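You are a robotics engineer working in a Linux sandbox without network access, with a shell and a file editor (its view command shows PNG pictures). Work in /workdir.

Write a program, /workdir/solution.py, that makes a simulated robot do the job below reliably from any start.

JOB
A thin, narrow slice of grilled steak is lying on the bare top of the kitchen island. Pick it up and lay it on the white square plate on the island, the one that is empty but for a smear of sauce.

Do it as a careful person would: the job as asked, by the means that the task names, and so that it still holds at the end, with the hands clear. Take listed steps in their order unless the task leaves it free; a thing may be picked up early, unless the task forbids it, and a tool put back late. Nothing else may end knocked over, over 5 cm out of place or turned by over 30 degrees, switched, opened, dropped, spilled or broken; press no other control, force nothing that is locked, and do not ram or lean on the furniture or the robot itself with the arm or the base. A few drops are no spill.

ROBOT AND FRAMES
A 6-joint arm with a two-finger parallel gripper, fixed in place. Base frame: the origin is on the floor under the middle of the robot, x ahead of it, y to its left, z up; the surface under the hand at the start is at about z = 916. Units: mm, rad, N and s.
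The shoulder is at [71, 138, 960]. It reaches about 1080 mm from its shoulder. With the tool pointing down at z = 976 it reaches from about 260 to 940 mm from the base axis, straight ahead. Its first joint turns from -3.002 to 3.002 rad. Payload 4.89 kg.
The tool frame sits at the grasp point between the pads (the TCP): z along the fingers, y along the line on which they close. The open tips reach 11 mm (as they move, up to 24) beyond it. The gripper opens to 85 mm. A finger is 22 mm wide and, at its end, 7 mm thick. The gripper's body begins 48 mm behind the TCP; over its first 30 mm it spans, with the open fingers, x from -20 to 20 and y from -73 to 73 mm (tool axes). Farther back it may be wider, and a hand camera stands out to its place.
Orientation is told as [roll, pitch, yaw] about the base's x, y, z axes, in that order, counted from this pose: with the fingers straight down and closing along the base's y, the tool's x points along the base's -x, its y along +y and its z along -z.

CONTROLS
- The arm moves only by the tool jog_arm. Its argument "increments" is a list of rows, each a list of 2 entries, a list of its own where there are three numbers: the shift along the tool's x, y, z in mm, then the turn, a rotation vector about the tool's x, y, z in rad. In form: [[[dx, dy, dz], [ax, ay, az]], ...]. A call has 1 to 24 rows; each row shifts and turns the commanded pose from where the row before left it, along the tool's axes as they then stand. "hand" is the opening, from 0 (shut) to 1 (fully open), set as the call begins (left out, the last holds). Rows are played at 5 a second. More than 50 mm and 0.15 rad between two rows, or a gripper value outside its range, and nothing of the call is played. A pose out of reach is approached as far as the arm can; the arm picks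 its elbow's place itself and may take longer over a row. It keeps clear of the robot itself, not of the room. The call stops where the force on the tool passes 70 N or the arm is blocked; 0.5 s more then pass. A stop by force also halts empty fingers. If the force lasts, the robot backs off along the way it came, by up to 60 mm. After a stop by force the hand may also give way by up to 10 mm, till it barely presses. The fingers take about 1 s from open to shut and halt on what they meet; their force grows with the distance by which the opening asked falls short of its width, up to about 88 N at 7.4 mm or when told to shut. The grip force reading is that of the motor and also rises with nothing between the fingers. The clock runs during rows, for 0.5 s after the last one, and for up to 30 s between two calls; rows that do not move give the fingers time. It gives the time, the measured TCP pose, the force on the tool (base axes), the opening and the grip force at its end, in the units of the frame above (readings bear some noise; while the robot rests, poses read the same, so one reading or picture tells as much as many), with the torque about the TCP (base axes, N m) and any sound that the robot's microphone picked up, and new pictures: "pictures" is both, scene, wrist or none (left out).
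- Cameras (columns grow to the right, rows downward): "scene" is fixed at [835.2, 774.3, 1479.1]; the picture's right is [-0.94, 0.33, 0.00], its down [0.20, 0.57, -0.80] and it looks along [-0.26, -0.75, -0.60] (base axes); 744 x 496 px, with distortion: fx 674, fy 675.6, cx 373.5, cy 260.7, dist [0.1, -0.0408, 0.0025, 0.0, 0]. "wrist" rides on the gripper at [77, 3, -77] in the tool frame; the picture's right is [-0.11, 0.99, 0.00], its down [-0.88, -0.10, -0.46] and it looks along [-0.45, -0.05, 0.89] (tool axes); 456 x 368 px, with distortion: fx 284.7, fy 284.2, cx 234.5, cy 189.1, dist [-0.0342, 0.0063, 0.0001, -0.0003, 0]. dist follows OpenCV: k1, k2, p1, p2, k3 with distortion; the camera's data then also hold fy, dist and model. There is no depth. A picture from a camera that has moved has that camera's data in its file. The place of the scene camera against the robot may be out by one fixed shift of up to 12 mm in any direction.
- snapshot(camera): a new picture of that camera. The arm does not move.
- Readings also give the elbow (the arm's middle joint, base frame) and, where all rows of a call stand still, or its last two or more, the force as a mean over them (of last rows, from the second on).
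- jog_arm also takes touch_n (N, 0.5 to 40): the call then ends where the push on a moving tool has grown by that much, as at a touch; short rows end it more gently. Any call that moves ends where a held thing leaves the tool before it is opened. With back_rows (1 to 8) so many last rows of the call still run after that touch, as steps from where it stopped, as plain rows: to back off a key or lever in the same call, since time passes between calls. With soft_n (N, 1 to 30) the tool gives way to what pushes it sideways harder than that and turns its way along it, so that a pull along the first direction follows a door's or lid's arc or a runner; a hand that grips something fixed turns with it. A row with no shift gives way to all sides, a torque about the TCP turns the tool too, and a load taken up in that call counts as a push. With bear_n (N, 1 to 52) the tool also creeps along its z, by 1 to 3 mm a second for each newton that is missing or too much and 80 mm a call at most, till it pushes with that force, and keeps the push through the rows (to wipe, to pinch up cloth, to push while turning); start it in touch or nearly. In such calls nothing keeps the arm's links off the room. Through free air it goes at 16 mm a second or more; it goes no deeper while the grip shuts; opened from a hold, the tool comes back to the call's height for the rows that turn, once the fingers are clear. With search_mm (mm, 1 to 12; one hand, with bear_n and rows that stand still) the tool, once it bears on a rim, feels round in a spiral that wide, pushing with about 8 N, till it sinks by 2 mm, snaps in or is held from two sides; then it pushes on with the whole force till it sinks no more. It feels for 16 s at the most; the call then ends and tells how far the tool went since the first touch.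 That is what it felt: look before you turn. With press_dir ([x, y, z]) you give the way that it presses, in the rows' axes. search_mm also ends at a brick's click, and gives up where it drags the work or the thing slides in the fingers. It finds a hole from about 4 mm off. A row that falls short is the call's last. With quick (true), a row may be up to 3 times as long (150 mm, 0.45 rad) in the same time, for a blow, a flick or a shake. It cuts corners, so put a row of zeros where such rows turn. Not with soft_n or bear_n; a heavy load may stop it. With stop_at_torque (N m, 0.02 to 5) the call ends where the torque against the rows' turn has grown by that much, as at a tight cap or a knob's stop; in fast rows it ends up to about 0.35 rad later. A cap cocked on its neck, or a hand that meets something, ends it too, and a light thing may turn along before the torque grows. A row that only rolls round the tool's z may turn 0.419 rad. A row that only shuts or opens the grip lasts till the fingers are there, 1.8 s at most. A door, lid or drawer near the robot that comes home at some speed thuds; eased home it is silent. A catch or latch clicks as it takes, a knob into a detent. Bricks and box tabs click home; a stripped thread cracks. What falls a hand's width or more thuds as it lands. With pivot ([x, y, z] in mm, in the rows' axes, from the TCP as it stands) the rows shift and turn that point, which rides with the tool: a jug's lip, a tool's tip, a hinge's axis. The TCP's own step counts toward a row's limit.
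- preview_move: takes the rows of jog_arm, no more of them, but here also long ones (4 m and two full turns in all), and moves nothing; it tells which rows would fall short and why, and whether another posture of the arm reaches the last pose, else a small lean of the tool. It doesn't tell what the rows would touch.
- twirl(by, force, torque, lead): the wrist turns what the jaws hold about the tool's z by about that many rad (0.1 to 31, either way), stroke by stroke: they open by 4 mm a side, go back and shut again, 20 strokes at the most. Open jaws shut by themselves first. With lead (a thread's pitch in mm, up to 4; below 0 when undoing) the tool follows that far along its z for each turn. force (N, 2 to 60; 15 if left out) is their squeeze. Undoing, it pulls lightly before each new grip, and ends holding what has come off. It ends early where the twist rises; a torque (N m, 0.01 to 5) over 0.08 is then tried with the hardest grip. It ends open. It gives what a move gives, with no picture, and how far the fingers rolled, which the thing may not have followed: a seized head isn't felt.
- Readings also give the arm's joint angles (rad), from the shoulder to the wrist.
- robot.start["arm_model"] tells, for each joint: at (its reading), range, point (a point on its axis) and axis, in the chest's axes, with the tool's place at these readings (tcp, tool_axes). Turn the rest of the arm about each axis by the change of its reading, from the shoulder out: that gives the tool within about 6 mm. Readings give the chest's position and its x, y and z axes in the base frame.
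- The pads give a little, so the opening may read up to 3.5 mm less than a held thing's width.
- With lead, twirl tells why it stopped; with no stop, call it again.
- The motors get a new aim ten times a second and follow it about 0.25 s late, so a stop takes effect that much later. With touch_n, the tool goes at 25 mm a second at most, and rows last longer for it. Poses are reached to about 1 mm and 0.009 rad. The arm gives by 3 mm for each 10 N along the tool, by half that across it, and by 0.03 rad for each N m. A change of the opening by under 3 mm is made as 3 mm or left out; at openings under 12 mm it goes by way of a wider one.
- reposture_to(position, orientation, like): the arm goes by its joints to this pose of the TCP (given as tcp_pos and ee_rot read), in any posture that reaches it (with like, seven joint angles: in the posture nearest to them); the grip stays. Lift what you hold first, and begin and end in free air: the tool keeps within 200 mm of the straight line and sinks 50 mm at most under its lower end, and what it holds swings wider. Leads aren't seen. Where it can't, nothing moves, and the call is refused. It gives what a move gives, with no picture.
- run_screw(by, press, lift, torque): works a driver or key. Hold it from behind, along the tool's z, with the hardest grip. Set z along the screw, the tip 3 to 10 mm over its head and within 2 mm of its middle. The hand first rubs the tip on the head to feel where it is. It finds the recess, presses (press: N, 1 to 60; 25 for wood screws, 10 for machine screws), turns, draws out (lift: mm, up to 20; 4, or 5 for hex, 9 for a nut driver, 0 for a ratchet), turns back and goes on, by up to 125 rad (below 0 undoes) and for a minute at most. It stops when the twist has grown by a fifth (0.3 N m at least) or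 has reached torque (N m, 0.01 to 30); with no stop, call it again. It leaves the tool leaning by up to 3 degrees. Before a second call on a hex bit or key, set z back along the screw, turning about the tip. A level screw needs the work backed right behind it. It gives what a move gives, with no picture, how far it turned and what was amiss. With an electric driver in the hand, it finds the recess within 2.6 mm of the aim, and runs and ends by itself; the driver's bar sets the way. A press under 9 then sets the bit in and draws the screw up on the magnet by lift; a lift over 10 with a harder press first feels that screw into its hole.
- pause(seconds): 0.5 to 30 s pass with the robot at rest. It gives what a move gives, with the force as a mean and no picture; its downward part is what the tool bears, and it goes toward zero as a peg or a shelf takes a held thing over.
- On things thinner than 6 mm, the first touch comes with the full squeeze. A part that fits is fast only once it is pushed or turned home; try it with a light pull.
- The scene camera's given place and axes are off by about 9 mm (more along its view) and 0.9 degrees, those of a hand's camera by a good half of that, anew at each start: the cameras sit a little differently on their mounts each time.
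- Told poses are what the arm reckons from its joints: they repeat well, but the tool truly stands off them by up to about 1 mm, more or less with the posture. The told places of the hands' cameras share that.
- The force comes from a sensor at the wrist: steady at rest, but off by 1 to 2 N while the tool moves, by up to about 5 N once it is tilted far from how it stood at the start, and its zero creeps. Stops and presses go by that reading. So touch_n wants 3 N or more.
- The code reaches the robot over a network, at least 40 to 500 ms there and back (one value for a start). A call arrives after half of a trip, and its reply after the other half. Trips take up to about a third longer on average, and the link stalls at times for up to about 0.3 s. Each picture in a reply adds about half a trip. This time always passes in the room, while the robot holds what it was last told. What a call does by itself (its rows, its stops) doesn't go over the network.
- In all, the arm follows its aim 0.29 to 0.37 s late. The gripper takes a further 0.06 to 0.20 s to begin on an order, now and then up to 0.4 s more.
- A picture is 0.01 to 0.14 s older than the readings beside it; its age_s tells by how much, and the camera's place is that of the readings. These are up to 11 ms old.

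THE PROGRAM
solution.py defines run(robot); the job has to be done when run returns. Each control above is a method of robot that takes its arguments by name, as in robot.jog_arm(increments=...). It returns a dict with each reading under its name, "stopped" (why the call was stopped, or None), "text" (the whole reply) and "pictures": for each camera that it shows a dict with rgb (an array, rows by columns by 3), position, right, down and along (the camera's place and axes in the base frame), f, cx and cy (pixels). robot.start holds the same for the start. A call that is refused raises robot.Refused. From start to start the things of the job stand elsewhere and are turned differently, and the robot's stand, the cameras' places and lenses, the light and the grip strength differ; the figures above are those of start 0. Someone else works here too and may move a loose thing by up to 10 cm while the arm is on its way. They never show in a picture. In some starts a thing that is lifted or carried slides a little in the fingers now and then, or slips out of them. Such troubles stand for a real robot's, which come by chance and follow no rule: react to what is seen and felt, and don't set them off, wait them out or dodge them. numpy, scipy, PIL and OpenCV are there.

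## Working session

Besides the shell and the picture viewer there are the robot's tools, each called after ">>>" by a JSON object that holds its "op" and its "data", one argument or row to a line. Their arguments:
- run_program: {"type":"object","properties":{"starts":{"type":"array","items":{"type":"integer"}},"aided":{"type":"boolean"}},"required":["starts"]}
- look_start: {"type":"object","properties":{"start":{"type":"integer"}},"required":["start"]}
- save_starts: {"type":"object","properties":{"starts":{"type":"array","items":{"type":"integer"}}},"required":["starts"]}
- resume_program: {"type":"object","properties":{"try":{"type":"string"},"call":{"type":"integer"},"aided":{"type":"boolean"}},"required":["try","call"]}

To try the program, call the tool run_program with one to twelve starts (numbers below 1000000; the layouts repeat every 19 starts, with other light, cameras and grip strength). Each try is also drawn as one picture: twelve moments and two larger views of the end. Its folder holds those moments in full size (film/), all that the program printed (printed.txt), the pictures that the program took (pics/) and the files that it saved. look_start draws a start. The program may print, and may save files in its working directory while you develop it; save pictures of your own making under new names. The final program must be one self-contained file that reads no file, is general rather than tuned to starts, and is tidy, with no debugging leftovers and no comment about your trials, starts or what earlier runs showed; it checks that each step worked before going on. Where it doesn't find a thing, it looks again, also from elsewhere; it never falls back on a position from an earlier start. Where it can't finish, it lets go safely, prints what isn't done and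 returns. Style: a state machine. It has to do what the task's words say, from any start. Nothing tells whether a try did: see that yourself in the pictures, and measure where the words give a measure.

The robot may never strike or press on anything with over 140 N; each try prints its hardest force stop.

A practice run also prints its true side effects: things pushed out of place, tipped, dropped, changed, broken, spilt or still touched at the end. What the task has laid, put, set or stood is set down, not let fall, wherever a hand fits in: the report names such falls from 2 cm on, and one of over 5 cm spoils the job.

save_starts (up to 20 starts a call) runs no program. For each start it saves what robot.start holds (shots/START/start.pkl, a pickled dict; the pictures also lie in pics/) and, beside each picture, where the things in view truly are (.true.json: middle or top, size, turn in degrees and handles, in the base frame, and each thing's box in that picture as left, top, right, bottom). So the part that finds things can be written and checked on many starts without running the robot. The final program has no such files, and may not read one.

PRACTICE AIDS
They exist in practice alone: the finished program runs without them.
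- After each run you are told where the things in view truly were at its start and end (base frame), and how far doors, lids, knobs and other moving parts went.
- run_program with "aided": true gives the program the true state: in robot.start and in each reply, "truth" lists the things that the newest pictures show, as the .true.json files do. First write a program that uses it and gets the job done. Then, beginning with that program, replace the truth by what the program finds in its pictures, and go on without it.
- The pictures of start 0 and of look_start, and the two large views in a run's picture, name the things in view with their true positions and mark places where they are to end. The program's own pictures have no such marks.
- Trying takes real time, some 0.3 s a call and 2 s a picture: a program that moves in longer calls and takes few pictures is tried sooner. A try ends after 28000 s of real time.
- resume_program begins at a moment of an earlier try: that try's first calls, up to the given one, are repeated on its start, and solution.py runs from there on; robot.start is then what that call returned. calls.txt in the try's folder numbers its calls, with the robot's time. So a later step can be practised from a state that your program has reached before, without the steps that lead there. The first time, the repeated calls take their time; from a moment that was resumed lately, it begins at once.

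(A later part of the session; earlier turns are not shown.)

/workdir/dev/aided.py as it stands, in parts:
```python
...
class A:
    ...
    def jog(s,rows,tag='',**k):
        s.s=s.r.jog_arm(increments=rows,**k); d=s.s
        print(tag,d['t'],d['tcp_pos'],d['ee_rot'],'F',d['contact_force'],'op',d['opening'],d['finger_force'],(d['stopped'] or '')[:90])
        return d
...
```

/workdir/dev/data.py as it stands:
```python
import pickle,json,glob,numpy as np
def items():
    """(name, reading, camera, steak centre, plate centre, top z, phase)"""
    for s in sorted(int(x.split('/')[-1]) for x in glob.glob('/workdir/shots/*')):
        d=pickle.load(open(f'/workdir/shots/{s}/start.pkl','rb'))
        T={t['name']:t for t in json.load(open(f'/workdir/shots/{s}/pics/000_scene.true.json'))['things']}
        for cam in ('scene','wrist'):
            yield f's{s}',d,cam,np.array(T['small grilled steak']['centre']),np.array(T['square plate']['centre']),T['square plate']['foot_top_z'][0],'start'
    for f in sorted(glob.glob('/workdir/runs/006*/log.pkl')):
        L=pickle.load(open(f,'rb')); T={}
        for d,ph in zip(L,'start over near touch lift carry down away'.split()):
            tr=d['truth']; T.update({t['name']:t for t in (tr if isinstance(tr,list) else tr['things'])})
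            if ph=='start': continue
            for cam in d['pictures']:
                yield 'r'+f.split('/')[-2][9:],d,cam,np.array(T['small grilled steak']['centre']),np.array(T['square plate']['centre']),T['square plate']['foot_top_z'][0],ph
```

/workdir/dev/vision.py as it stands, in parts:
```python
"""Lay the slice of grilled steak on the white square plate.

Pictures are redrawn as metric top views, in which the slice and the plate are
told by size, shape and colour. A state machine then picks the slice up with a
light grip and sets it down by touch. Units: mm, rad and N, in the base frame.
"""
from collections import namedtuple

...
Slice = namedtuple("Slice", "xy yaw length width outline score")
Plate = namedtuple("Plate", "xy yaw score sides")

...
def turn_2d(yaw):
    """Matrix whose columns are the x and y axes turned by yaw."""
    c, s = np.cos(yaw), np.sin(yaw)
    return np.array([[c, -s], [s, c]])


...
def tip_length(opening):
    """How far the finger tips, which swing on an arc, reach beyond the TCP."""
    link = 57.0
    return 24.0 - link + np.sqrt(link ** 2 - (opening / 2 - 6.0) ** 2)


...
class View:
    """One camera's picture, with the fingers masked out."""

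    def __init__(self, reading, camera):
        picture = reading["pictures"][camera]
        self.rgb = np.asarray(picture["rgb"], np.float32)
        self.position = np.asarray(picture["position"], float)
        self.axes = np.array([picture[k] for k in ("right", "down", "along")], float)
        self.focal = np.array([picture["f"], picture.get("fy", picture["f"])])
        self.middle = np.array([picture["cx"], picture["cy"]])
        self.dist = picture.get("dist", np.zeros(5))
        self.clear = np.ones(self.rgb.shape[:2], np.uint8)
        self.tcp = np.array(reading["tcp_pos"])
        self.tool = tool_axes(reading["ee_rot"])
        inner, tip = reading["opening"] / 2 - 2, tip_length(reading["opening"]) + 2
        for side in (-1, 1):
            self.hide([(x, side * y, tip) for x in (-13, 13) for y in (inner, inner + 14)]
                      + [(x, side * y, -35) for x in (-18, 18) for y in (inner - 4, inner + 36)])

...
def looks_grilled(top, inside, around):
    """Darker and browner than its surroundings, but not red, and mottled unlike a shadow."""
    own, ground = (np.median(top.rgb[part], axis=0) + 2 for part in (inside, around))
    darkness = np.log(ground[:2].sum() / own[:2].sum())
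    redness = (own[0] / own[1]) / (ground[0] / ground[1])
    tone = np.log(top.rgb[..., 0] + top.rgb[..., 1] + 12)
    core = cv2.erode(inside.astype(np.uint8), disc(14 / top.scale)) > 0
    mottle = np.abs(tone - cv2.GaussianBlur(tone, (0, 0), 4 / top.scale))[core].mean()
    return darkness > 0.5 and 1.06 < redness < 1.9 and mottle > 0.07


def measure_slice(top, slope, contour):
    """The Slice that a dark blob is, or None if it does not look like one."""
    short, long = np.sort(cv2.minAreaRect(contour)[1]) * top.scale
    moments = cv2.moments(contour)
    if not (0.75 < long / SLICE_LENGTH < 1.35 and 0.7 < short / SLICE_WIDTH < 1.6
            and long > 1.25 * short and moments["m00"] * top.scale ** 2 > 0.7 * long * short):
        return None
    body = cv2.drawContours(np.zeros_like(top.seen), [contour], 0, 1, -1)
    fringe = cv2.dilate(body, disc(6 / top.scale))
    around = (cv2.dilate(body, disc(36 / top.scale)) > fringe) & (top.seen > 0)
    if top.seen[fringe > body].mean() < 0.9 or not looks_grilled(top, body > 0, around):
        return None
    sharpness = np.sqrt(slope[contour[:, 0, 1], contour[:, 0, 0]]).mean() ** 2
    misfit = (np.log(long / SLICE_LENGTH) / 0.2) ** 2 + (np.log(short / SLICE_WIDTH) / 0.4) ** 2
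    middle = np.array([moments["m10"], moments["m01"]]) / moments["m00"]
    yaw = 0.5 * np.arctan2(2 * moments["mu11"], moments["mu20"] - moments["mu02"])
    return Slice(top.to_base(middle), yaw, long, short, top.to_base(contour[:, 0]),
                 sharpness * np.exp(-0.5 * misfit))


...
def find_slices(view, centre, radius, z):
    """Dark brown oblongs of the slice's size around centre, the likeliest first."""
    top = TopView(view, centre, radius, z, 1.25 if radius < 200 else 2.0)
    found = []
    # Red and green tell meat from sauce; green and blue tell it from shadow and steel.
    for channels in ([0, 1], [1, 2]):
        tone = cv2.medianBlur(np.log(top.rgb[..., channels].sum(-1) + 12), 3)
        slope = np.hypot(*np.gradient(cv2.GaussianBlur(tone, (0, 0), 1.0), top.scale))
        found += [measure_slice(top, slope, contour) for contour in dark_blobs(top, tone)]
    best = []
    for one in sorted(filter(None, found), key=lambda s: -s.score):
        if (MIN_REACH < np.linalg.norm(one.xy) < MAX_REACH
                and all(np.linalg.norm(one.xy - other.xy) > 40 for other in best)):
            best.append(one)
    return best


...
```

View /workdir/dev/m.png

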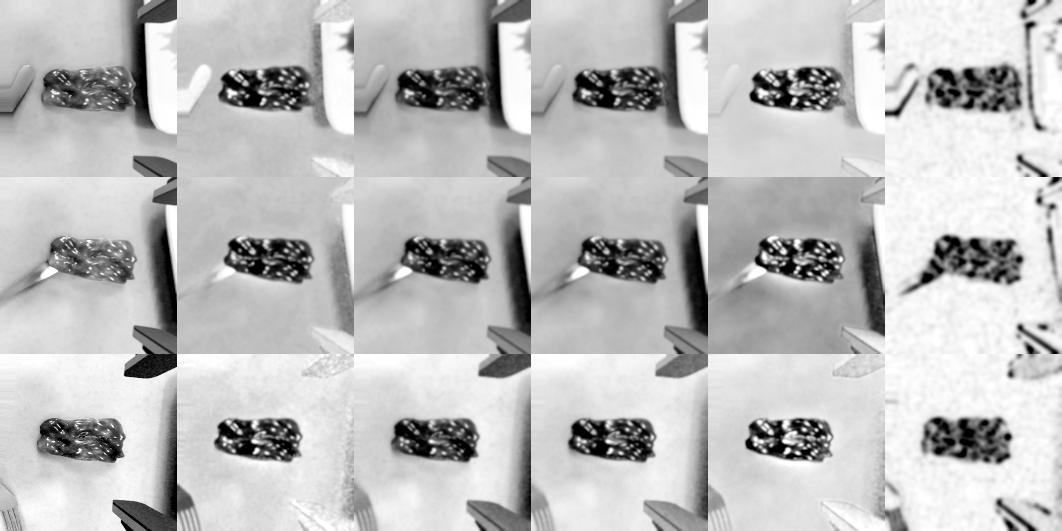

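```bash
cd /workdir; cat > solution.py <<'E'
"""Lay the slice of grilled steak on the white square plate.

Pictures are redrawn as metric top views, in which the slice and the plate are
told by size, shape and colour. A state machine then picks the slice up with a
light grip, carries it low and sets it down by touch.
Units are mm, rad and N; places are in the base frame.
"""
from collections import namedtuple
from enum import Enum, auto
from itertools import product

import cv2
import numpy as np
from scipy.spatial.transform import Rotation

# The work. The top's height is only a first guess; it is measured by touch.
NOMINAL_TOP_Z, TOP_Z_SPREAD = 916.0, 15.0
SLICE_LENGTH, SLICE_WIDTH, SLICE_MID_HEIGHT = 107.0, 53.0, 11.0
PLATE_SIDE, PLATE_FLOOR_SIDE = 213.0, 150.0
PLATE_RIM_HEIGHT, PLATE_FLOOR_HEIGHT = 25.0, 6.0

# The robot.
TOOL_DOWN = np.diag([-1.0, 1.0, -1.0])
FULL_OPENING, FINGER_WIDTH, FINGER_THICKNESS = 85.0, 22.0, 7.0
MIN_REACH, MAX_REACH = 270.0, 930.0
WORK_CENTRE, WORK_RADIUS = (600.0, 100.0), 650.0
STILL_ROW = [[0.0, 0.0, 0.0], [0.0, 0.0, 0.0]]
MAX_ROWS, MAX_ROW_TURN = 24, 0.13

# The handling.
LOOK_HEIGHT, LOOK_SETBACK = 270.0, 80.0
HOVER_HEIGHT, CARRY_LIFT = 95.0, 46.0
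FREE_STEP, CAREFUL_STEP, FEEL_STEP = 40.0, 16.0, 3.5  # mm a row
TOUCH_FORCE = 3.5
GRIP_FORCE, HELD_FORCE = 3.5, 2.0  # well under what dents soft food
GRIP_STEP, GRIP_OPENING, EMPTY_OPENING = 3.3, 40.0, 22.0
MAX_GRASPS, MAX_STATES = 8, 120

Slice = namedtuple("Slice", "xy yaw outline score")
Plate = namedtuple("Plate", "xy yaw score")
Grasp = namedtuple("Grasp", "xy yaw opening support")


# ---------------------------------------------------------------- geometry

def distance(a, b):
    return float(np.linalg.norm(np.subtract(a, b)))


def turn_2d(yaw):
    """Matrix whose columns are the x and y axes turned by yaw."""
    c, s = np.cos(yaw), np.sin(yaw)
    return np.array([[c, -s], [s, c]])


def nearest_yaw(axis_yaw, yaw):
    """Of the two headings along an axis, the one nearer to yaw."""
    return yaw + (axis_yaw - yaw + np.pi / 2) % np.pi - np.pi / 2


def tool_axes(rpy):
    return Rotation.from_euler("xyz", rpy).as_matrix() @ TOOL_DOWN


def tip_length(opening):
    """How far the finger tips, which swing on an arc, reach beyond the TCP."""
    link = 57.0
    return 24.0 - link + np.sqrt(link ** 2 - (opening / 2 - 6.0) ** 2)


def square_radius(plate, xy):
    """Distance from the plate's middle, measured so that its rim is equally far all round."""
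    return np.abs((xy - plate.xy) @ turn_2d(plate.yaw)).max(-1)


def surface_height(plate, xy):
    """Height of the plate's surface over the top at xy; zero beside the plate."""
    radii = [PLATE_FLOOR_SIDE / 2, PLATE_SIDE / 2 - 8, PLATE_SIDE / 2 + 3]
    heights = [PLATE_FLOOR_HEIGHT, PLATE_RIM_HEIGHT, PLATE_RIM_HEIGHT]
    return np.interp(square_radius(plate, xy), radii, heights, right=0.0)


# ------------------------------------------------------------------ pictures

def disc(diameter):
    size = int(diameter) | 1
    return cv2.getStructuringElement(cv2.MORPH_ELLIPSE, (size, size))


class View:
    """One camera's picture, with the fingers masked out."""

    def __init__(self, reading, camera):
        picture = reading["pictures"][camera]
        self.rgb = np.asarray(picture["rgb"], np.float32)
        self.position = np.asarray(picture["position"], float)
        self.axes = np.array([picture[k] for k in ("right", "down", "along")], float)
        self.focal = np.array([picture["f"], picture.get("fy", picture["f"])])
        self.middle = np.array([picture["cx"], picture["cy"]])
        self.dist = picture.get("dist", np.zeros(5))
        self.clear = np.ones(self.rgb.shape[:2], np.uint8)
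        self.mask_fingers(reading)

    def mask_fingers(self, reading):
        pad, tip = reading["opening"] / 2, tip_length(reading["opening"])
        finger = np.array([*product((-13, 13), (pad - 2, pad + 12), [tip + 2]),
                           *product((-18, 18), (pad - 6, pad + 34), [-35])])
        for side in (-1, 1):
            corners = reading["tcp_pos"] + finger * [1, side, 1] @ tool_axes(reading["ee_rot"]).T
            pixels, ahead = self.project(corners)
            if ahead.sum() >= 3:
                cv2.fillConvexPoly(self.clear, cv2.convexHull(pixels[ahead].astype(np.int32)), 0)

    def project(self, points):
        """Pixels of these points, and whether each lies ahead of the camera."""
        local = (points - self.position) @ self.axes.T
        depth = np.maximum(local[..., 2], 1.0)
        x, y = local[..., 0] / depth, local[..., 1] / depth
        r2 = np.minimum(x * x + y * y, 3.0)
        k1, k2, p1, p2, k3 = self.dist
        radial = 1 + r2 * (k1 + r2 * (k2 + r2 * k3))
        bent = np.stack([x * radial + 2 * p1 * x * y + p2 * (r2 + 2 * x * x),
                         y * radial + 2 * p2 * x * y + p1 * (r2 + 2 * y * y)], -1)
        return bent * self.focal + self.middle, (local[..., 2] > 1.0) & (r2 < 3.0)

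    def slant(self, xy, z):
        """How far the line of sight through a point runs sideways for each mm of height."""
        return (xy - self.position[:2]) / (z - self.position[2])


class TopView:
    """A square patch of the level plane at height z, as a view shows it; scale is mm a pixel."""

    def __init__(self, view, centre, radius, z, scale, yaw=0.0):
        self.centre, self.scale, self.turn = np.asarray(centre, float), scale, turn_2d(yaw)
        self.half = int(radius / scale)
        steps = np.arange(2 * self.half + 1)
        self.xy = self.to_base(np.stack(np.meshgrid(steps, steps), -1))
        pixels, ahead = view.project(np.dstack([self.xy, np.full(self.xy.shape[:2], z)]))
        pixels = np.where(ahead[..., None], pixels, -10).astype(np.float32)
        self.rgb = cv2.remap(view.rgb, pixels, None, cv2.INTER_LINEAR,
                             borderMode=cv2.BORDER_REPLICATE)
        self.seen = cv2.remap(view.clear, pixels, None, cv2.INTER_NEAREST)
        self.tone = np.log(self.rgb[..., 0] + self.rgb[..., 1] + 12)

    def to_base(self, pixels):
        return self.centre + (np.asarray(pixels) - self.half) * self.scale @ self.turn.T

    def fill(self, outline):
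        """Mask of what lies within an outline given in the base frame."""
        pixels = np.round((outline - self.centre) @ self.turn / self.scale + self.half)
        return cv2.fillPoly(np.zeros_like(self.seen), [pixels.astype(np.int32)], 1)

    def blur(self, image, width):
        return cv2.GaussianBlur(image, (0, 0), width / self.scale)

    def steepness(self):
        """Change of the tone for each mm."""
        return np.hypot(*np.gradient(self.blur(self.tone, self.scale), self.scale))


# ------------------------------------------------------------ seeing the slice

def looks_grilled(top, body, around):
    """Darker and browner than its surroundings, but not red, and mottled unlike a shadow."""
    own, ground = top.rgb[body > 0] + 2, np.median(top.rgb[around], axis=0) + 2
    darkness = np.median(top.tone[around]) - np.median(top.tone[body > 0])
    redness = (own[:, 0] / own[:, 1]) / (ground[0] / ground[1])
    core = cv2.erode(body, disc(14 / top.scale)) > 0
    mottle = np.abs(top.tone - top.blur(top.tone, 4))[core].mean()
    return (darkness > 0.5 and mottle > 0.07
            and np.median(redness) > 1.06 and np.percentile(redness, 75) < 2.1)


def measure_slice(top, steepness, contour):
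    """The Slice that a dark blob is, or None if it does not look like one."""
    short, long = np.sort(cv2.minAreaRect(contour)[1]) * top.scale
    if not (0.77 < long / SLICE_LENGTH < 1.35 and 0.7 < short / SLICE_WIDTH < 1.6
            and long > 1.25 * short
            and cv2.contourArea(contour) * top.scale ** 2 > 0.7 * long * short):
        return None
    hull = cv2.convexHull(contour)
    outline = top.to_base(hull[:, 0])
    body = top.fill(outline)
    fringe = cv2.dilate(body, disc(6 / top.scale))
    around = (cv2.dilate(body, disc(36 / top.scale)) > fringe) & (top.seen > 0)
    if top.seen[fringe > body].mean() < 0.9 or not looks_grilled(top, body, around):
        return None
    sharpness = np.minimum(steepness[contour[:, 0, 1], contour[:, 0, 0]] / 0.12, 1).mean()
    misfit = (np.log(long / SLICE_LENGTH) / 0.14) ** 2 + (np.log(short / SLICE_WIDTH) / 0.35) ** 2
    moments = cv2.moments(hull)
    middle = np.array([moments["m10"], moments["m01"]]) / moments["m00"]
    yaw = 0.5 * np.arctan2(2 * moments["mu11"], moments["mu20"] - moments["mu02"])
    return Slice(top.to_base(middle), yaw, outline, sharpness * np.exp(-0.5 * misfit))


def dark_blobs(top, tone):
    """Contours of the stout patches where tone is low, at one threshold after another."""
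    tone = cv2.medianBlur(tone, 3)
    for level in np.arange(*np.percentile(tone, [0.05, 99]), 0.08):
        dark = ((tone < level) & (top.seen > 0)).astype(np.uint8)
        dark = cv2.morphologyEx(dark, cv2.MORPH_CLOSE, disc(5 / top.scale))
        for spot in cv2.findContours(dark, cv2.RETR_LIST, cv2.CHAIN_APPROX_SIMPLE)[0]:
            if cv2.contourArea(spot) * top.scale ** 2 < 0.25 * SLICE_LENGTH * SLICE_WIDTH:
                cv2.drawContours(dark, [spot], 0, 1, -1)  # fills glints on the glaze
        dark = cv2.morphologyEx(dark, cv2.MORPH_OPEN, disc(28 / top.scale))  # drops cutlery
        yield from cv2.findContours(dark, cv2.RETR_LIST, cv2.CHAIN_APPROX_NONE)[0]


def find_slices(view, centre, radius, z, min_score):
    """Dark brown oblongs of the slice's size around centre, the likeliest first."""
    top = TopView(view, centre, radius, z, 1.25 if radius < WORK_RADIUS else 2.0)
    red, green, blue = np.moveaxis(top.rgb + 6, -1, 0)
    # Brightness tells meat from sauce; colour tells it from shadow and steel.
    tones = top.tone, np.log(green + blue), top.blur(3 * np.log(green / red), top.scale)
    steepness = top.steepness()
    found = [measure_slice(top, steepness, contour)
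             for tone in tones for contour in dark_blobs(top, tone)]
    best = []
    for one in sorted(filter(None, found), key=lambda s: -s.score):
        if (one.score > min_score and MIN_REACH < np.linalg.norm(one.xy) < MAX_REACH
                and all(distance(one.xy, other.xy) > 40 for other in best)):
            best.append(one)
    return best


def slice_offset(view, hand_xy, yaw, z):
    """Where the slice between the fingers has its middle, as (along, across) from the TCP,
    judged by the end that faces the wrist camera. None if no such end shows."""
    top = TopView(view, hand_xy, 95, z, 1.0, yaw)
    tone = cv2.medianBlur(np.log(top.rgb.sum(-1) + 20), 5)
    tone = tone[:, :top.half - round(FINGER_WIDTH / 2) - 2]
    margin, stub = 12, 18
    pattern = np.ones((round(SLICE_WIDTH) + 2 * margin, margin + stub), np.float32)
    pattern[margin:-margin, margin:] = 0
    match = cv2.matchTemplate(tone, top.blur(pattern, 2), cv2.TM_CCOEFF_NORMED)
    row, column = np.unravel_index(match.argmax(), match.shape)
    patch = tone[row:row + pattern.shape[0], column:column + pattern.shape[1]]
    contrast = np.median(patch[pattern > 0]) - np.median(patch[pattern == 0])
    if match.max() < 0.5 or contrast < 0.3:
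        return None
    return np.array([column + margin + SLICE_LENGTH / 2, row + len(pattern) // 2]) - top.half


# ------------------------------------------------------------ seeing the plate

def rim_scores(top):
    """For a plate centred on each pixel and square to the top view: the share of its rim
    that runs along an edge, less a penalty for what is in view and does not."""
    colour = top.blur(np.log(top.rgb + 20), 1.5)
    seen = cv2.erode(top.seen, disc(5)).astype(np.float32)
    slopes = [np.abs(np.gradient(colour, top.scale, axis=axis)).max(-1) for axis in (0, 1)]
    straight, slack = int(0.8 * PLATE_SIDE / top.scale) | 1, int(9 / top.scale) | 1
    shift = round(PLATE_SIDE / 2 / top.scale)

    def two_sides(across, along, in_view):
        edge = np.clip((across - 2 * along - 0.004) / 0.02, 0, 1)
        line = cv2.blur((1.25 * edge - 0.25) * in_view, (straight, 1),
                        borderType=cv2.BORDER_CONSTANT)
        line = 0.8 * cv2.dilate(line, np.ones((slack, 1), np.uint8)) + 0.2 * line
        line = np.pad(line, ((shift, shift), (0, 0)))
        return line[:-2 * shift] + line[2 * shift:]

    return (two_sides(slopes[0], slopes[1], seen)
            + two_sides(slopes[1].T, slopes[0].T, seen.T).T) / 4


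def looks_like_plate(view, plate, z):
    """Paler than its surroundings, but for a patch with the colour of sauce."""
    top = TopView(view, plate.xy, 0.65 * PLATE_SIDE, z, 3.0, plate.yaw)
    out = square_radius(plate, top.xy) / (PLATE_SIDE / 2)
    inside, around = (top.rgb[part & (top.seen > 0)] + 5 for part in (out < 0.9, out > 1.1))
    if len(inside) < 300 or len(around) < 30:
        return False
    whiteness = inside[:, 2] / inside[:, 0]
    sauce = np.mean(whiteness < 0.9 * np.percentile(whiteness, 80))
    return np.percentile(inside[:, 2], 75) > np.median(around[:, 2]) and sauce > 0.01


def fit_rim(view, centre, radius, z, yaw, scale):
    """The best place for a plate with this yaw."""
    top = TopView(view, centre, radius + 0.6 * PLATE_SIDE, z, scale, yaw)
    scores = rim_scores(top)
    row, column = np.unravel_index(scores.argmax(), scores.shape)
    return Plate(top.to_base([column, row]), yaw, scores[row, column])


def find_plate(view, centre, radius, z, min_score):
    """The square plate around centre, or None."""
    rough = [fit_rim(view, centre, radius, z, yaw, 2.5) for yaw in np.radians(range(0, 90, 3))]
    for guess in sorted(rough, key=lambda p: -p.score)[:4]:
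        plate = max((fit_rim(view, guess.xy, 12, z, guess.yaw + change, 1.5)
                     for change in np.radians(range(-2, 3))), key=lambda p: p.score)
        if plate.score > min_score and looks_like_plate(view, plate, z):
            return plate
    return None


# ------------------------------------------------------------ choosing a grasp

def plan_grasp(view, piece, plate, top_z):
    """A grasp across the slice, as central and as wide open as its neighbours allow."""
    top = TopView(view, piece.xy, 70, top_z + SLICE_MID_HEIGHT, 1.0, piece.yaw)
    heights = surface_height(plate, top.xy)
    own = cv2.dilate(top.fill(piece.outline), disc(12)) > 0
    clutter = (top.steepness() > 0.04) & (top.seen > 0) & (heights == 0) & ~own
    along, across = np.moveaxis((top.xy - piece.xy) @ top.turn, -1, 0)
    gaps = (15.0, 10.0, 6.0)

    def rate(shift, right_gap, left_gap):
        outer = SLICE_WIDTH / 2 + FINGER_THICKNESS + 4
        swept = ((np.abs(along - shift) < FINGER_WIDTH / 2 + 3) & ~own
                 & (across > -outer - right_gap) & (across < outer + left_gap))
        support = heights[swept].max()
        cost = (clutter[swept].sum() / 15 + support + (shift / 8) ** 2
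                + ((gaps[0] - right_gap) / 6) ** 2 + ((gaps[0] - left_gap) / 6) ** 2)
        xy = piece.xy + top.turn @ [shift, (left_gap - right_gap) / 2]
        return cost, Grasp(xy, piece.yaw, SLICE_WIDTH + left_gap + right_gap, support)

    options = [rate(*choice) for choice in product(range(-20, 21, 5), gaps, gaps)]
    return min(options, key=lambda option: option[0])[1]


# ------------------------------------------------------------------- the arm

class Interrupted(Exception):
    """A move was stopped short of its goal."""


class Unfinished(Exception):
    """The job cannot be brought to its end."""


class Arm:
    """Straight moves of the downward-pointing tool, and the latest readings."""

    def __init__(self, robot):
        self.robot = robot
        self.reading = dict(robot.start)

    @property
    def xy(self):
        return np.array(self.reading["tcp_pos"][:2])

    @property
    def z(self):
        return self.reading["tcp_pos"][2]

    @property
    def yaw(self):
        return self.reading["ee_rot"][2]

    @property
    def opening(self):
        return self.reading["opening"]

    @property
    def tip_z(self):
        return self.z - tip_length(self.opening)

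    @property
    def holding(self):
        return self.reading["finger_force"] > HELD_FORCE and self.opening > EMPTY_OPENING

    def look(self, camera):
        self.reading["pictures"] = self.robot.snapshot(camera=camera)["pictures"]
        return View(self.reading, camera)

    def jog(self, rows, **options):
        """Play the rows; returns why they were stopped, or None."""
        for first in range(0, len(rows), MAX_ROWS):
            self.reading.update(
                self.robot.jog_arm(increments=rows[first:first + MAX_ROWS], **options))
            if self.reading["stopped"]:
                break
        return self.reading["stopped"]

    def rows_to(self, xy, z, yaw, step):
        axes = tool_axes(self.reading["ee_rot"])
        shift = np.array([*xy, z]) - self.reading["tcp_pos"]
        turn = Rotation.from_matrix(axes.T @ tool_axes([0, 0, yaw])).as_rotvec()
        count = int(max(np.linalg.norm(shift) / step, np.linalg.norm(turn) / MAX_ROW_TURN)) + 1
        rows = []
        for _ in range(count):
            rows.append([(axes.T @ shift / count).tolist(), (turn / count).tolist()])
            axes = axes @ Rotation.from_rotvec(turn / count).as_matrix()
        return rows

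    def move(self, xy, z, yaw, step=FREE_STEP):
        stopped = self.jog(self.rows_to(xy, z, yaw, step))
        if stopped:
            raise Interrupted(stopped)

    def rise_to(self, z, step=FREE_STEP):
        if self.z < z - 3:
            self.move(self.xy, z, self.yaw, step)

    def feel_down(self, lowest_z):
        """Sink slowly; returns whether something stopped the tool on its way."""
        rows = self.rows_to(self.xy, lowest_z, self.yaw, FEEL_STEP)
        return bool(self.jog(rows, touch_n=TOUCH_FORCE))

    def set_opening(self, opening):
        self.jog([STILL_ROW] * 2, hand=float(np.clip(opening / FULL_OPENING, 0, 1)))

    def squeeze(self):
        """Shut step by step up to the grip force; returns whether something is held."""
        asked = min(self.opening, SLICE_WIDTH)
        while asked > EMPTY_OPENING:
            asked = min(asked, self.opening) - GRIP_STEP
            self.set_opening(asked)
            if self.reading["finger_force"] >= GRIP_FORCE:
                break
        return self.holding


# --------------------------------------------------------- the state machine

class State(Enum):
    FIND_PLATE = auto()
    FIND_SLICE = auto()
    AIM = auto()
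    STRADDLE = auto()
    GRIP = auto()
    LIFT = auto()
    CARRY = auto()
    SET_DOWN = auto()
    RELEASE = auto()
    RECOVER = auto()
    DONE = auto()


class Job:
    """Each state's method does its step, checks it and returns the next state. Every try
    ends by finding the plate and the slice anew; the job is done when one lies on the other."""

    def __init__(self, robot):
        self.robot = robot
        self.arm = Arm(robot)
        self.top_z = NOMINAL_TOP_Z
        self.plate = None
        self.plate_slant = None    # how the plate's measured place depends on top_z
        self.plate_in_scene = None  # its place by the scene camera, to notice it being moved
        self.piece = None
        self.grasp = None
        self.grasps = 0
        self.hang = None           # how far the held slice's underside is below the TCP

    def run(self):
        steps = {
            State.FIND_PLATE: self.find_plate, State.FIND_SLICE: self.find_slice,
            State.AIM: self.aim, State.STRADDLE: self.straddle, State.GRIP: self.grip,
            State.LIFT: self.lift, State.CARRY: self.carry, State.SET_DOWN: self.set_down,
            State.RELEASE: self.release, State.RECOVER: self.recover,
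        }
        state = State.FIND_PLATE
        for _ in range(MAX_STATES):
            print(f"{self.arm.reading['t']:6.1f} s  {state.name}")
            if state is State.DONE:
                return
            try:
                state = steps[state]()
            except (Interrupted, self.robot.Refused) as reason:
                state = self.retry(f"a move did not finish ({reason})")
        raise Unfinished("too many steps had to be repeated")

    @staticmethod
    def retry(reason, state=State.RECOVER):
        print(f"          {reason}")
        return state

    # Looking

    def look_down_at(self, xy):
        """A wrist view of xy from high up."""
        z = self.top_z + LOOK_HEIGHT
        stand = np.subtract(xy, [LOOK_SETBACK, 0])
        reach = np.linalg.norm(stand)
        stand = stand * np.clip(reach, MIN_REACH + 40, MAX_REACH - 100) / reach
        self.arm.rise_to(z)
        if distance(stand, self.arm.xy) > 25:
            self.arm.move(stand, z, 0.0)
        return self.arm.look("wrist")

    @staticmethod
    def sweep():
        """Places that cover the arm's reach, to look at when there is no better guess."""
        for x, ys in ((500, (-300, -50, 200, 450)), (750, (450, 200, -50, -300))):
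            for y in ys:
                yield np.array([x, y], float)

    def plate_guesses(self):
        if self.plate:
            yield self.plate.xy
        for place in self.sweep():
            seen = find_plate(self.arm.look("scene"), WORK_CENTRE, WORK_RADIUS,
                              self.top_z + PLATE_RIM_HEIGHT, 0.55)
            if seen:
                yield seen.xy
            yield place

    def slice_guesses(self):
        if self.piece:
            yield self.piece.xy
        tried = []
        for place in self.sweep():
            for seen in find_slices(self.arm.look("scene"), WORK_CENTRE, WORK_RADIUS,
                                    self.top_z + SLICE_MID_HEIGHT, 0.15):
                if all(distance(seen.xy, xy) > 30 for xy in tried):
                    tried.append(seen.xy)
                    yield seen.xy
            yield place

    def scene_plate(self, near):
        seen = find_plate(self.arm.look("scene"), near, 140, NOMINAL_TOP_Z + PLATE_RIM_HEIGHT, 0.5)
        return seen and seen.xy

    def follow_plate(self):
        """Bring the plate's place up to date by the scene camera."""
        if self.plate_in_scene is None:
            return
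        now = self.scene_plate(self.plate_in_scene)
        if now is not None and distance(now, self.plate_in_scene) > 8:
            print("          the plate has moved")
            self.plate = self.plate._replace(xy=self.plate.xy + now - self.plate_in_scene)
            self.plate_in_scene = now

    def see_slice(self, view, near):
        """The slice in a wrist view, measured at the height of what it lies on."""
        z = self.top_z + SLICE_MID_HEIGHT
        found = find_slices(view, near, 190, z, 0.4)
        if found and self.bed_height(found[0]) > 2:
            found = find_slices(view, found[0].xy, 110, z + self.bed_height(found[0]), 0.4) or found
        return found[0] if found else None

    def bed_height(self, piece):
        """Mean height over the top of what the slice lies on."""
        spine = piece.xy + np.outer(np.linspace(-0.45, 0.45, 9) * SLICE_LENGTH,
                                    turn_2d(piece.yaw)[:, 0])
        return surface_height(self.plate, spine).mean()

    def offset_in_hand(self, underside_z):
        arm = self.arm
        return slice_offset(arm.look("wrist"), arm.xy, arm.yaw, underside_z + SLICE_MID_HEIGHT)

    def still_held(self):
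        """Whether the slice is in the hand; a grip gone slack is drawn up first."""
        return self.arm.holding or self.arm.squeeze()

    # States

    def find_plate(self):
        z = self.top_z + PLATE_RIM_HEIGHT
        for guess in self.plate_guesses():
            view = self.look_down_at(guess)
            plate = find_plate(view, guess, 170, z, 0.65)
            if plate:
                self.plate, self.plate_slant = plate, view.slant(plate.xy, z)
                self.plate_in_scene = self.scene_plate(plate.xy)
                return State.FIND_SLICE
        raise Unfinished("the plate was not found")

    def find_slice(self):
        for guess in self.slice_guesses():
            piece = self.see_slice(self.look_down_at(guess), guess)
            if piece:
                self.piece = piece
                on_plate = square_radius(self.plate, piece.outline).max() < PLATE_FLOOR_SIDE / 2 + 8
                return State.DONE if on_plate else State.AIM
        raise Unfinished("the slice was not found")

    def aim(self):
        """Hover over the slice, measure it from close by and choose the grasp."""
        arm = self.arm
        yaw = nearest_yaw(self.piece.yaw, np.clip(arm.yaw, -0.3, 0.3))
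        arm.move(self.piece.xy, self.top_z + HOVER_HEIGHT + self.bed_height(self.piece), yaw)
        self.follow_plate()
        view = arm.look("wrist")
        piece = self.see_slice(view, arm.xy)
        if piece is None:
            return self.retry("the slice does not show under the hand", State.FIND_SLICE)
        self.piece = piece._replace(yaw=nearest_yaw(piece.yaw, yaw))
        if distance(piece.xy, arm.xy) > 20 or abs(self.piece.yaw - yaw) > 0.25:
            return self.retry("the slice is not where it was seen", State.AIM)
        self.grasp = plan_grasp(view, self.piece, self.plate, self.top_z)
        return State.STRADDLE

    def straddle(self):
        """Lower the open fingers on both sides of the slice until their tips touch."""
        arm, grasp = self.arm, self.grasp
        self.grasps += 1
        if self.grasps > MAX_GRASPS:
            raise Unfinished("the slice could not be taken and carried")
        bed = self.bed_height(self.piece)
        top_level = self.top_z + tip_length(grasp.opening)
        arm.set_opening(grasp.opening)
        arm.move(grasp.xy, top_level + bed + PLATE_RIM_HEIGHT + TOP_Z_SPREAD, grasp.yaw, CAREFUL_STEP)
        if not arm.feel_down(top_level - TOP_Z_SPREAD - 5):
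            return self.retry("the fingers felt no surface")
        felt_z = arm.tip_z
        if felt_z > NOMINAL_TOP_Z + TOP_Z_SPREAD + grasp.support:
            return self.retry("the fingers were stopped too high")
        top_z = felt_z if grasp.support == 0 else self.top_z
        offset = self.offset_in_hand(top_z + bed)
        planned = (self.piece.xy - grasp.xy) @ turn_2d(grasp.yaw)
        if offset is None or np.any(np.abs(offset - planned) > [22, 16]):
            return self.retry("the slice does not lie between the fingers as planned")
        self.plate = self.plate._replace(xy=self.plate.xy + self.plate_slant * (top_z - self.top_z))
        self.top_z = top_z
        return State.GRIP

    def grip(self):
        arm = self.arm
        # The tips reach farther as they shut; they are to end just clear of the surface.
        arm.move(arm.xy, arm.tip_z + tip_length(GRIP_OPENING) + 1.0, arm.yaw)
        if not arm.squeeze():
            return self.retry("the fingers shut on nothing")
        self.hang = arm.z - self.top_z - surface_height(self.plate, self.piece.outline).min()
        return State.LIFT

    def lift(self):
        self.arm.rise_to(self.top_z + self.hang + CARRY_LIFT, CAREFUL_STEP / 2)
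        return State.CARRY if self.still_held() else self.retry("the slice did not come along")

    def carry(self):
        """Bring the slice's middle over the plate's middle, and see that it is there."""
        arm = self.arm
        self.follow_plate()
        offset = self.offset_in_hand(arm.z - self.hang)
        along = 0.0 if offset is None else offset[0]
        goal = self.plate.xy - turn_2d(arm.yaw) @ [along, 0]
        if distance(goal, arm.xy) < 8:
            return State.SET_DOWN
        arm.move(goal, self.top_z + self.hang + CARRY_LIFT, arm.yaw, CAREFUL_STEP)
        return State.CARRY if self.still_held() else self.retry("the slice has left the hand")

    def set_down(self):
        arm = self.arm
        resting_z = self.top_z + PLATE_FLOOR_HEIGHT + self.hang
        if not arm.feel_down(resting_z - 30):
            return self.retry("the plate was not felt")
        if arm.z > resting_z + 10 and arm.holding:
            return self.retry("the slice was stopped above the plate's floor", State.LIFT)
        return State.RELEASE

    def release(self):
        """Open the fingers and draw them straight up."""
        arm = self.arm
        if self.piece:
            self.piece = self.piece._replace(xy=arm.xy)
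        if arm.opening < SLICE_WIDTH + 8:
            arm.set_opening(SLICE_WIDTH + 16)
        arm.rise_to(self.top_z + HOVER_HEIGHT, CAREFUL_STEP)
        arm.set_opening(FULL_OPENING)
        return State.FIND_PLATE

    def recover(self):
        """After a mishap, first put down whatever is still held."""
        if self.arm.holding:
            self.arm.feel_down(self.top_z)
        return State.RELEASE

    def let_go(self):
        """Leave the hand empty and clear of the work, as far as the arm can move."""
        try:
            self.recover()
            self.release()
            self.arm.rise_to(self.top_z + LOOK_HEIGHT)
        except (Interrupted, self.robot.Refused) as reason:
            print(f"The hand could not be drawn clear ({reason}).")


def run(robot):
    job = Job(robot)
    try:
        job.run()
        print("Done: the slice lies on the plate and the hand is clear.")
    except Unfinished as reason:
        job.let_go()
        print(f"Not done: the slice has not been laid on the plate; {reason}.")
E
cat > dev/ev6.py <<'E'
import sys,time
sys.path.insert(0,'/workdir/dev');sys.path.insert(0,'/workdir')
from solution import *
from data import items
np.set_printoptions(precision=2,suppress=True,linewidth=200)
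sc=[];ps=[]
for n,d,cam,c,p,zt,ph in items():
    v=View(d,cam)
    fmt=lambda S:' | '.join('e%s s%.2f'%(np.round(x.xy-c[:2]),x.score) for x in S)
    if ph=='start':
        S=find_slices(v,WORK_CENTRE,WORK_RADIUS,927,.15) if cam=='scene' else find_slices(v,np.array(d['tcp_pos'][:2])+[150,0],400,927,.15)
        ok=[np.linalg.norm(x.xy-c[:2])<60 for x in S]
        if (cam=='scene' and not any(ok)) or not all(ok): print(n,cam,ph,fmt(S))
        if cam=='scene':
            sc+=[x.score for x,o in zip(S,ok) if o]
            P=find_plate(v,WORK_CENTRE,WORK_RADIUS,941,.55)
            if not P or distance(P.xy,p[:2])>60: print(n,'PLATE',P)
            else: ps.append(P.score)
    elif cam=='wrist' and ph in('over','near','away'):
        S=find_slices(v,c[:2],190,c[2]+2,.15)
        print(n,ph,fmt(S),end=' ')
        if ph=='near':
            g=plan_grasp(v,S[0],Plate(p[:2],0,1),zt); print(np.round(g.xy-S[0].xy),g.opening,g.support,end='')
        print()
print(np.percentile(sc,[0,5,50,100]),np.percentile(ps,[0,5,50,100]))
E
time python dev/ev6.py
```

```text
s6 scene start e[-576.    1.] s0.28 | e[-42.  23.] s0.27
s9 scene start e[  8. -14.] s0.67 | e[ 204. -334.] s0.47 | e[-140. -485.] s0.38
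s10 scene start e[-6. 16.] s0.47 | e[ 243. -274.] s0.23
s13 scene start e[ -3. -14.] s0.63 | e[ 321. -310.] s0.29
s19 scene start e[18. 13.] s0.57 | e[ 387. -191.] s0.41
s26 scene start e[-9. -2.] s0.67 | e[ 339. -133.] s0.21
s32 scene start e[-19.   0.] s0.61 | e[ 405. -265.] s0.18
s34 scene start e[-11.   4.] s0.64 | e[ 257. -289.] s0.40
s39 wrist start e[-423.  -14.] s0.19
s41 scene start e[ 18. -15.] s0.70 | e[ 410. -218.] s0.45
s43 scene start e[-14.  -4.] s0.64 | e[ -38. -587.] s0.51 | e[ 225. -272.] s0.49
s49 scene start e[1. 6.] s0.42 | e[ 247. -173.] s0.18
s50 scene start e[ 7. 15.] s0.61 | e[ 335. -188.] s0.30
s50 wrist start e[ 259. -264.] s0.65
s54 scene start e[12.  1.] s0.68 | e[ 248. -245.] s0.38
s60 scene start e[-13.  31.] s0.57 | e[ 235. -170.] s0.44 | e[-50. 301.] s0.43
s60 PLATE Plate(xy=array([162., 224.]), yaw=np.float64(0.0), score=np.float32(0.55909884))
s61 scene start e[-15.   2.] s0.62 | e[-410.  367.] s0.38
s63 scene start e[-10. -14.] s0.61 | e[-210.  148.] s0.38
s63 wrist start e[ 212. -251.] s0.59
s64 scene start e[-18.  18.] s0.60 | e[  12. -541.] s0.18
s69 scene start e[-22.  17.] s0.78 | e[ 258. -211.] s0.25
s72 scene start e[ 9. -2.] s0.67 | e[ 331. -144.] s0.64
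s75 scene start e[-25.  10.] s0.72 | e[ 269. -182.] s0.27
r1 over e[-3. -2.] s0.82 
r1 near e[-6. -1.] s0.91 [0. 0.] 83.0 0.0
r1 away e[-4. -2.] s0.92 
r11 over e[-2.  0.] s0.76 
r11 near e[2. 0.] s0.72 [0. 0.] 83.0 0.0
r11 away e[-2.  1.] s0.93 
r13 over e[ 3. -3.] s0.83 
r13 near e[-2. -0.] s0.87 [0. 0.] 83.0 0.0
r13 away e[ 1. -2.] s0.91 
r16 over e[-6. -4.] s0.77 
r16 near e[-9. -3.] s0.86 [0. 0.] 83.0 0.0
r16 away e[-3. -4.] s0.90 
r2 over e[-2. -5.] s0.89 
r2 near e[-3. -1.] s0.95 [0. 0.] 83.0 0.0
r2 away e[-1. -4.] s0.93 
r6 over e[ 2. -9.] s0.76 
r6 near e[ 6. -8.] s0.86 [0. 0.] 83.0 0.0
r6 away e[ 6. -7.] s0.87 
r7 over e[-11.  -4.] s0.85 
r7 near e[-8. -4.] s0.92 [0. 0.] 83.0 0.0
r7 away e[-10.  -5.] s0.95 
r9 over e[3. 0.] s0.80 
r9 near e[ 2. -1.] s0.86 [0. 0.] 83.0 0.0
r9 away e[ 3. -1.] s0.91 
[0.27 0.45 0.62 0.78] [0.73 0.78 0.99 1.  ]
real	4m47.697s
user	4m28.634s
sys	0m31.467s
```

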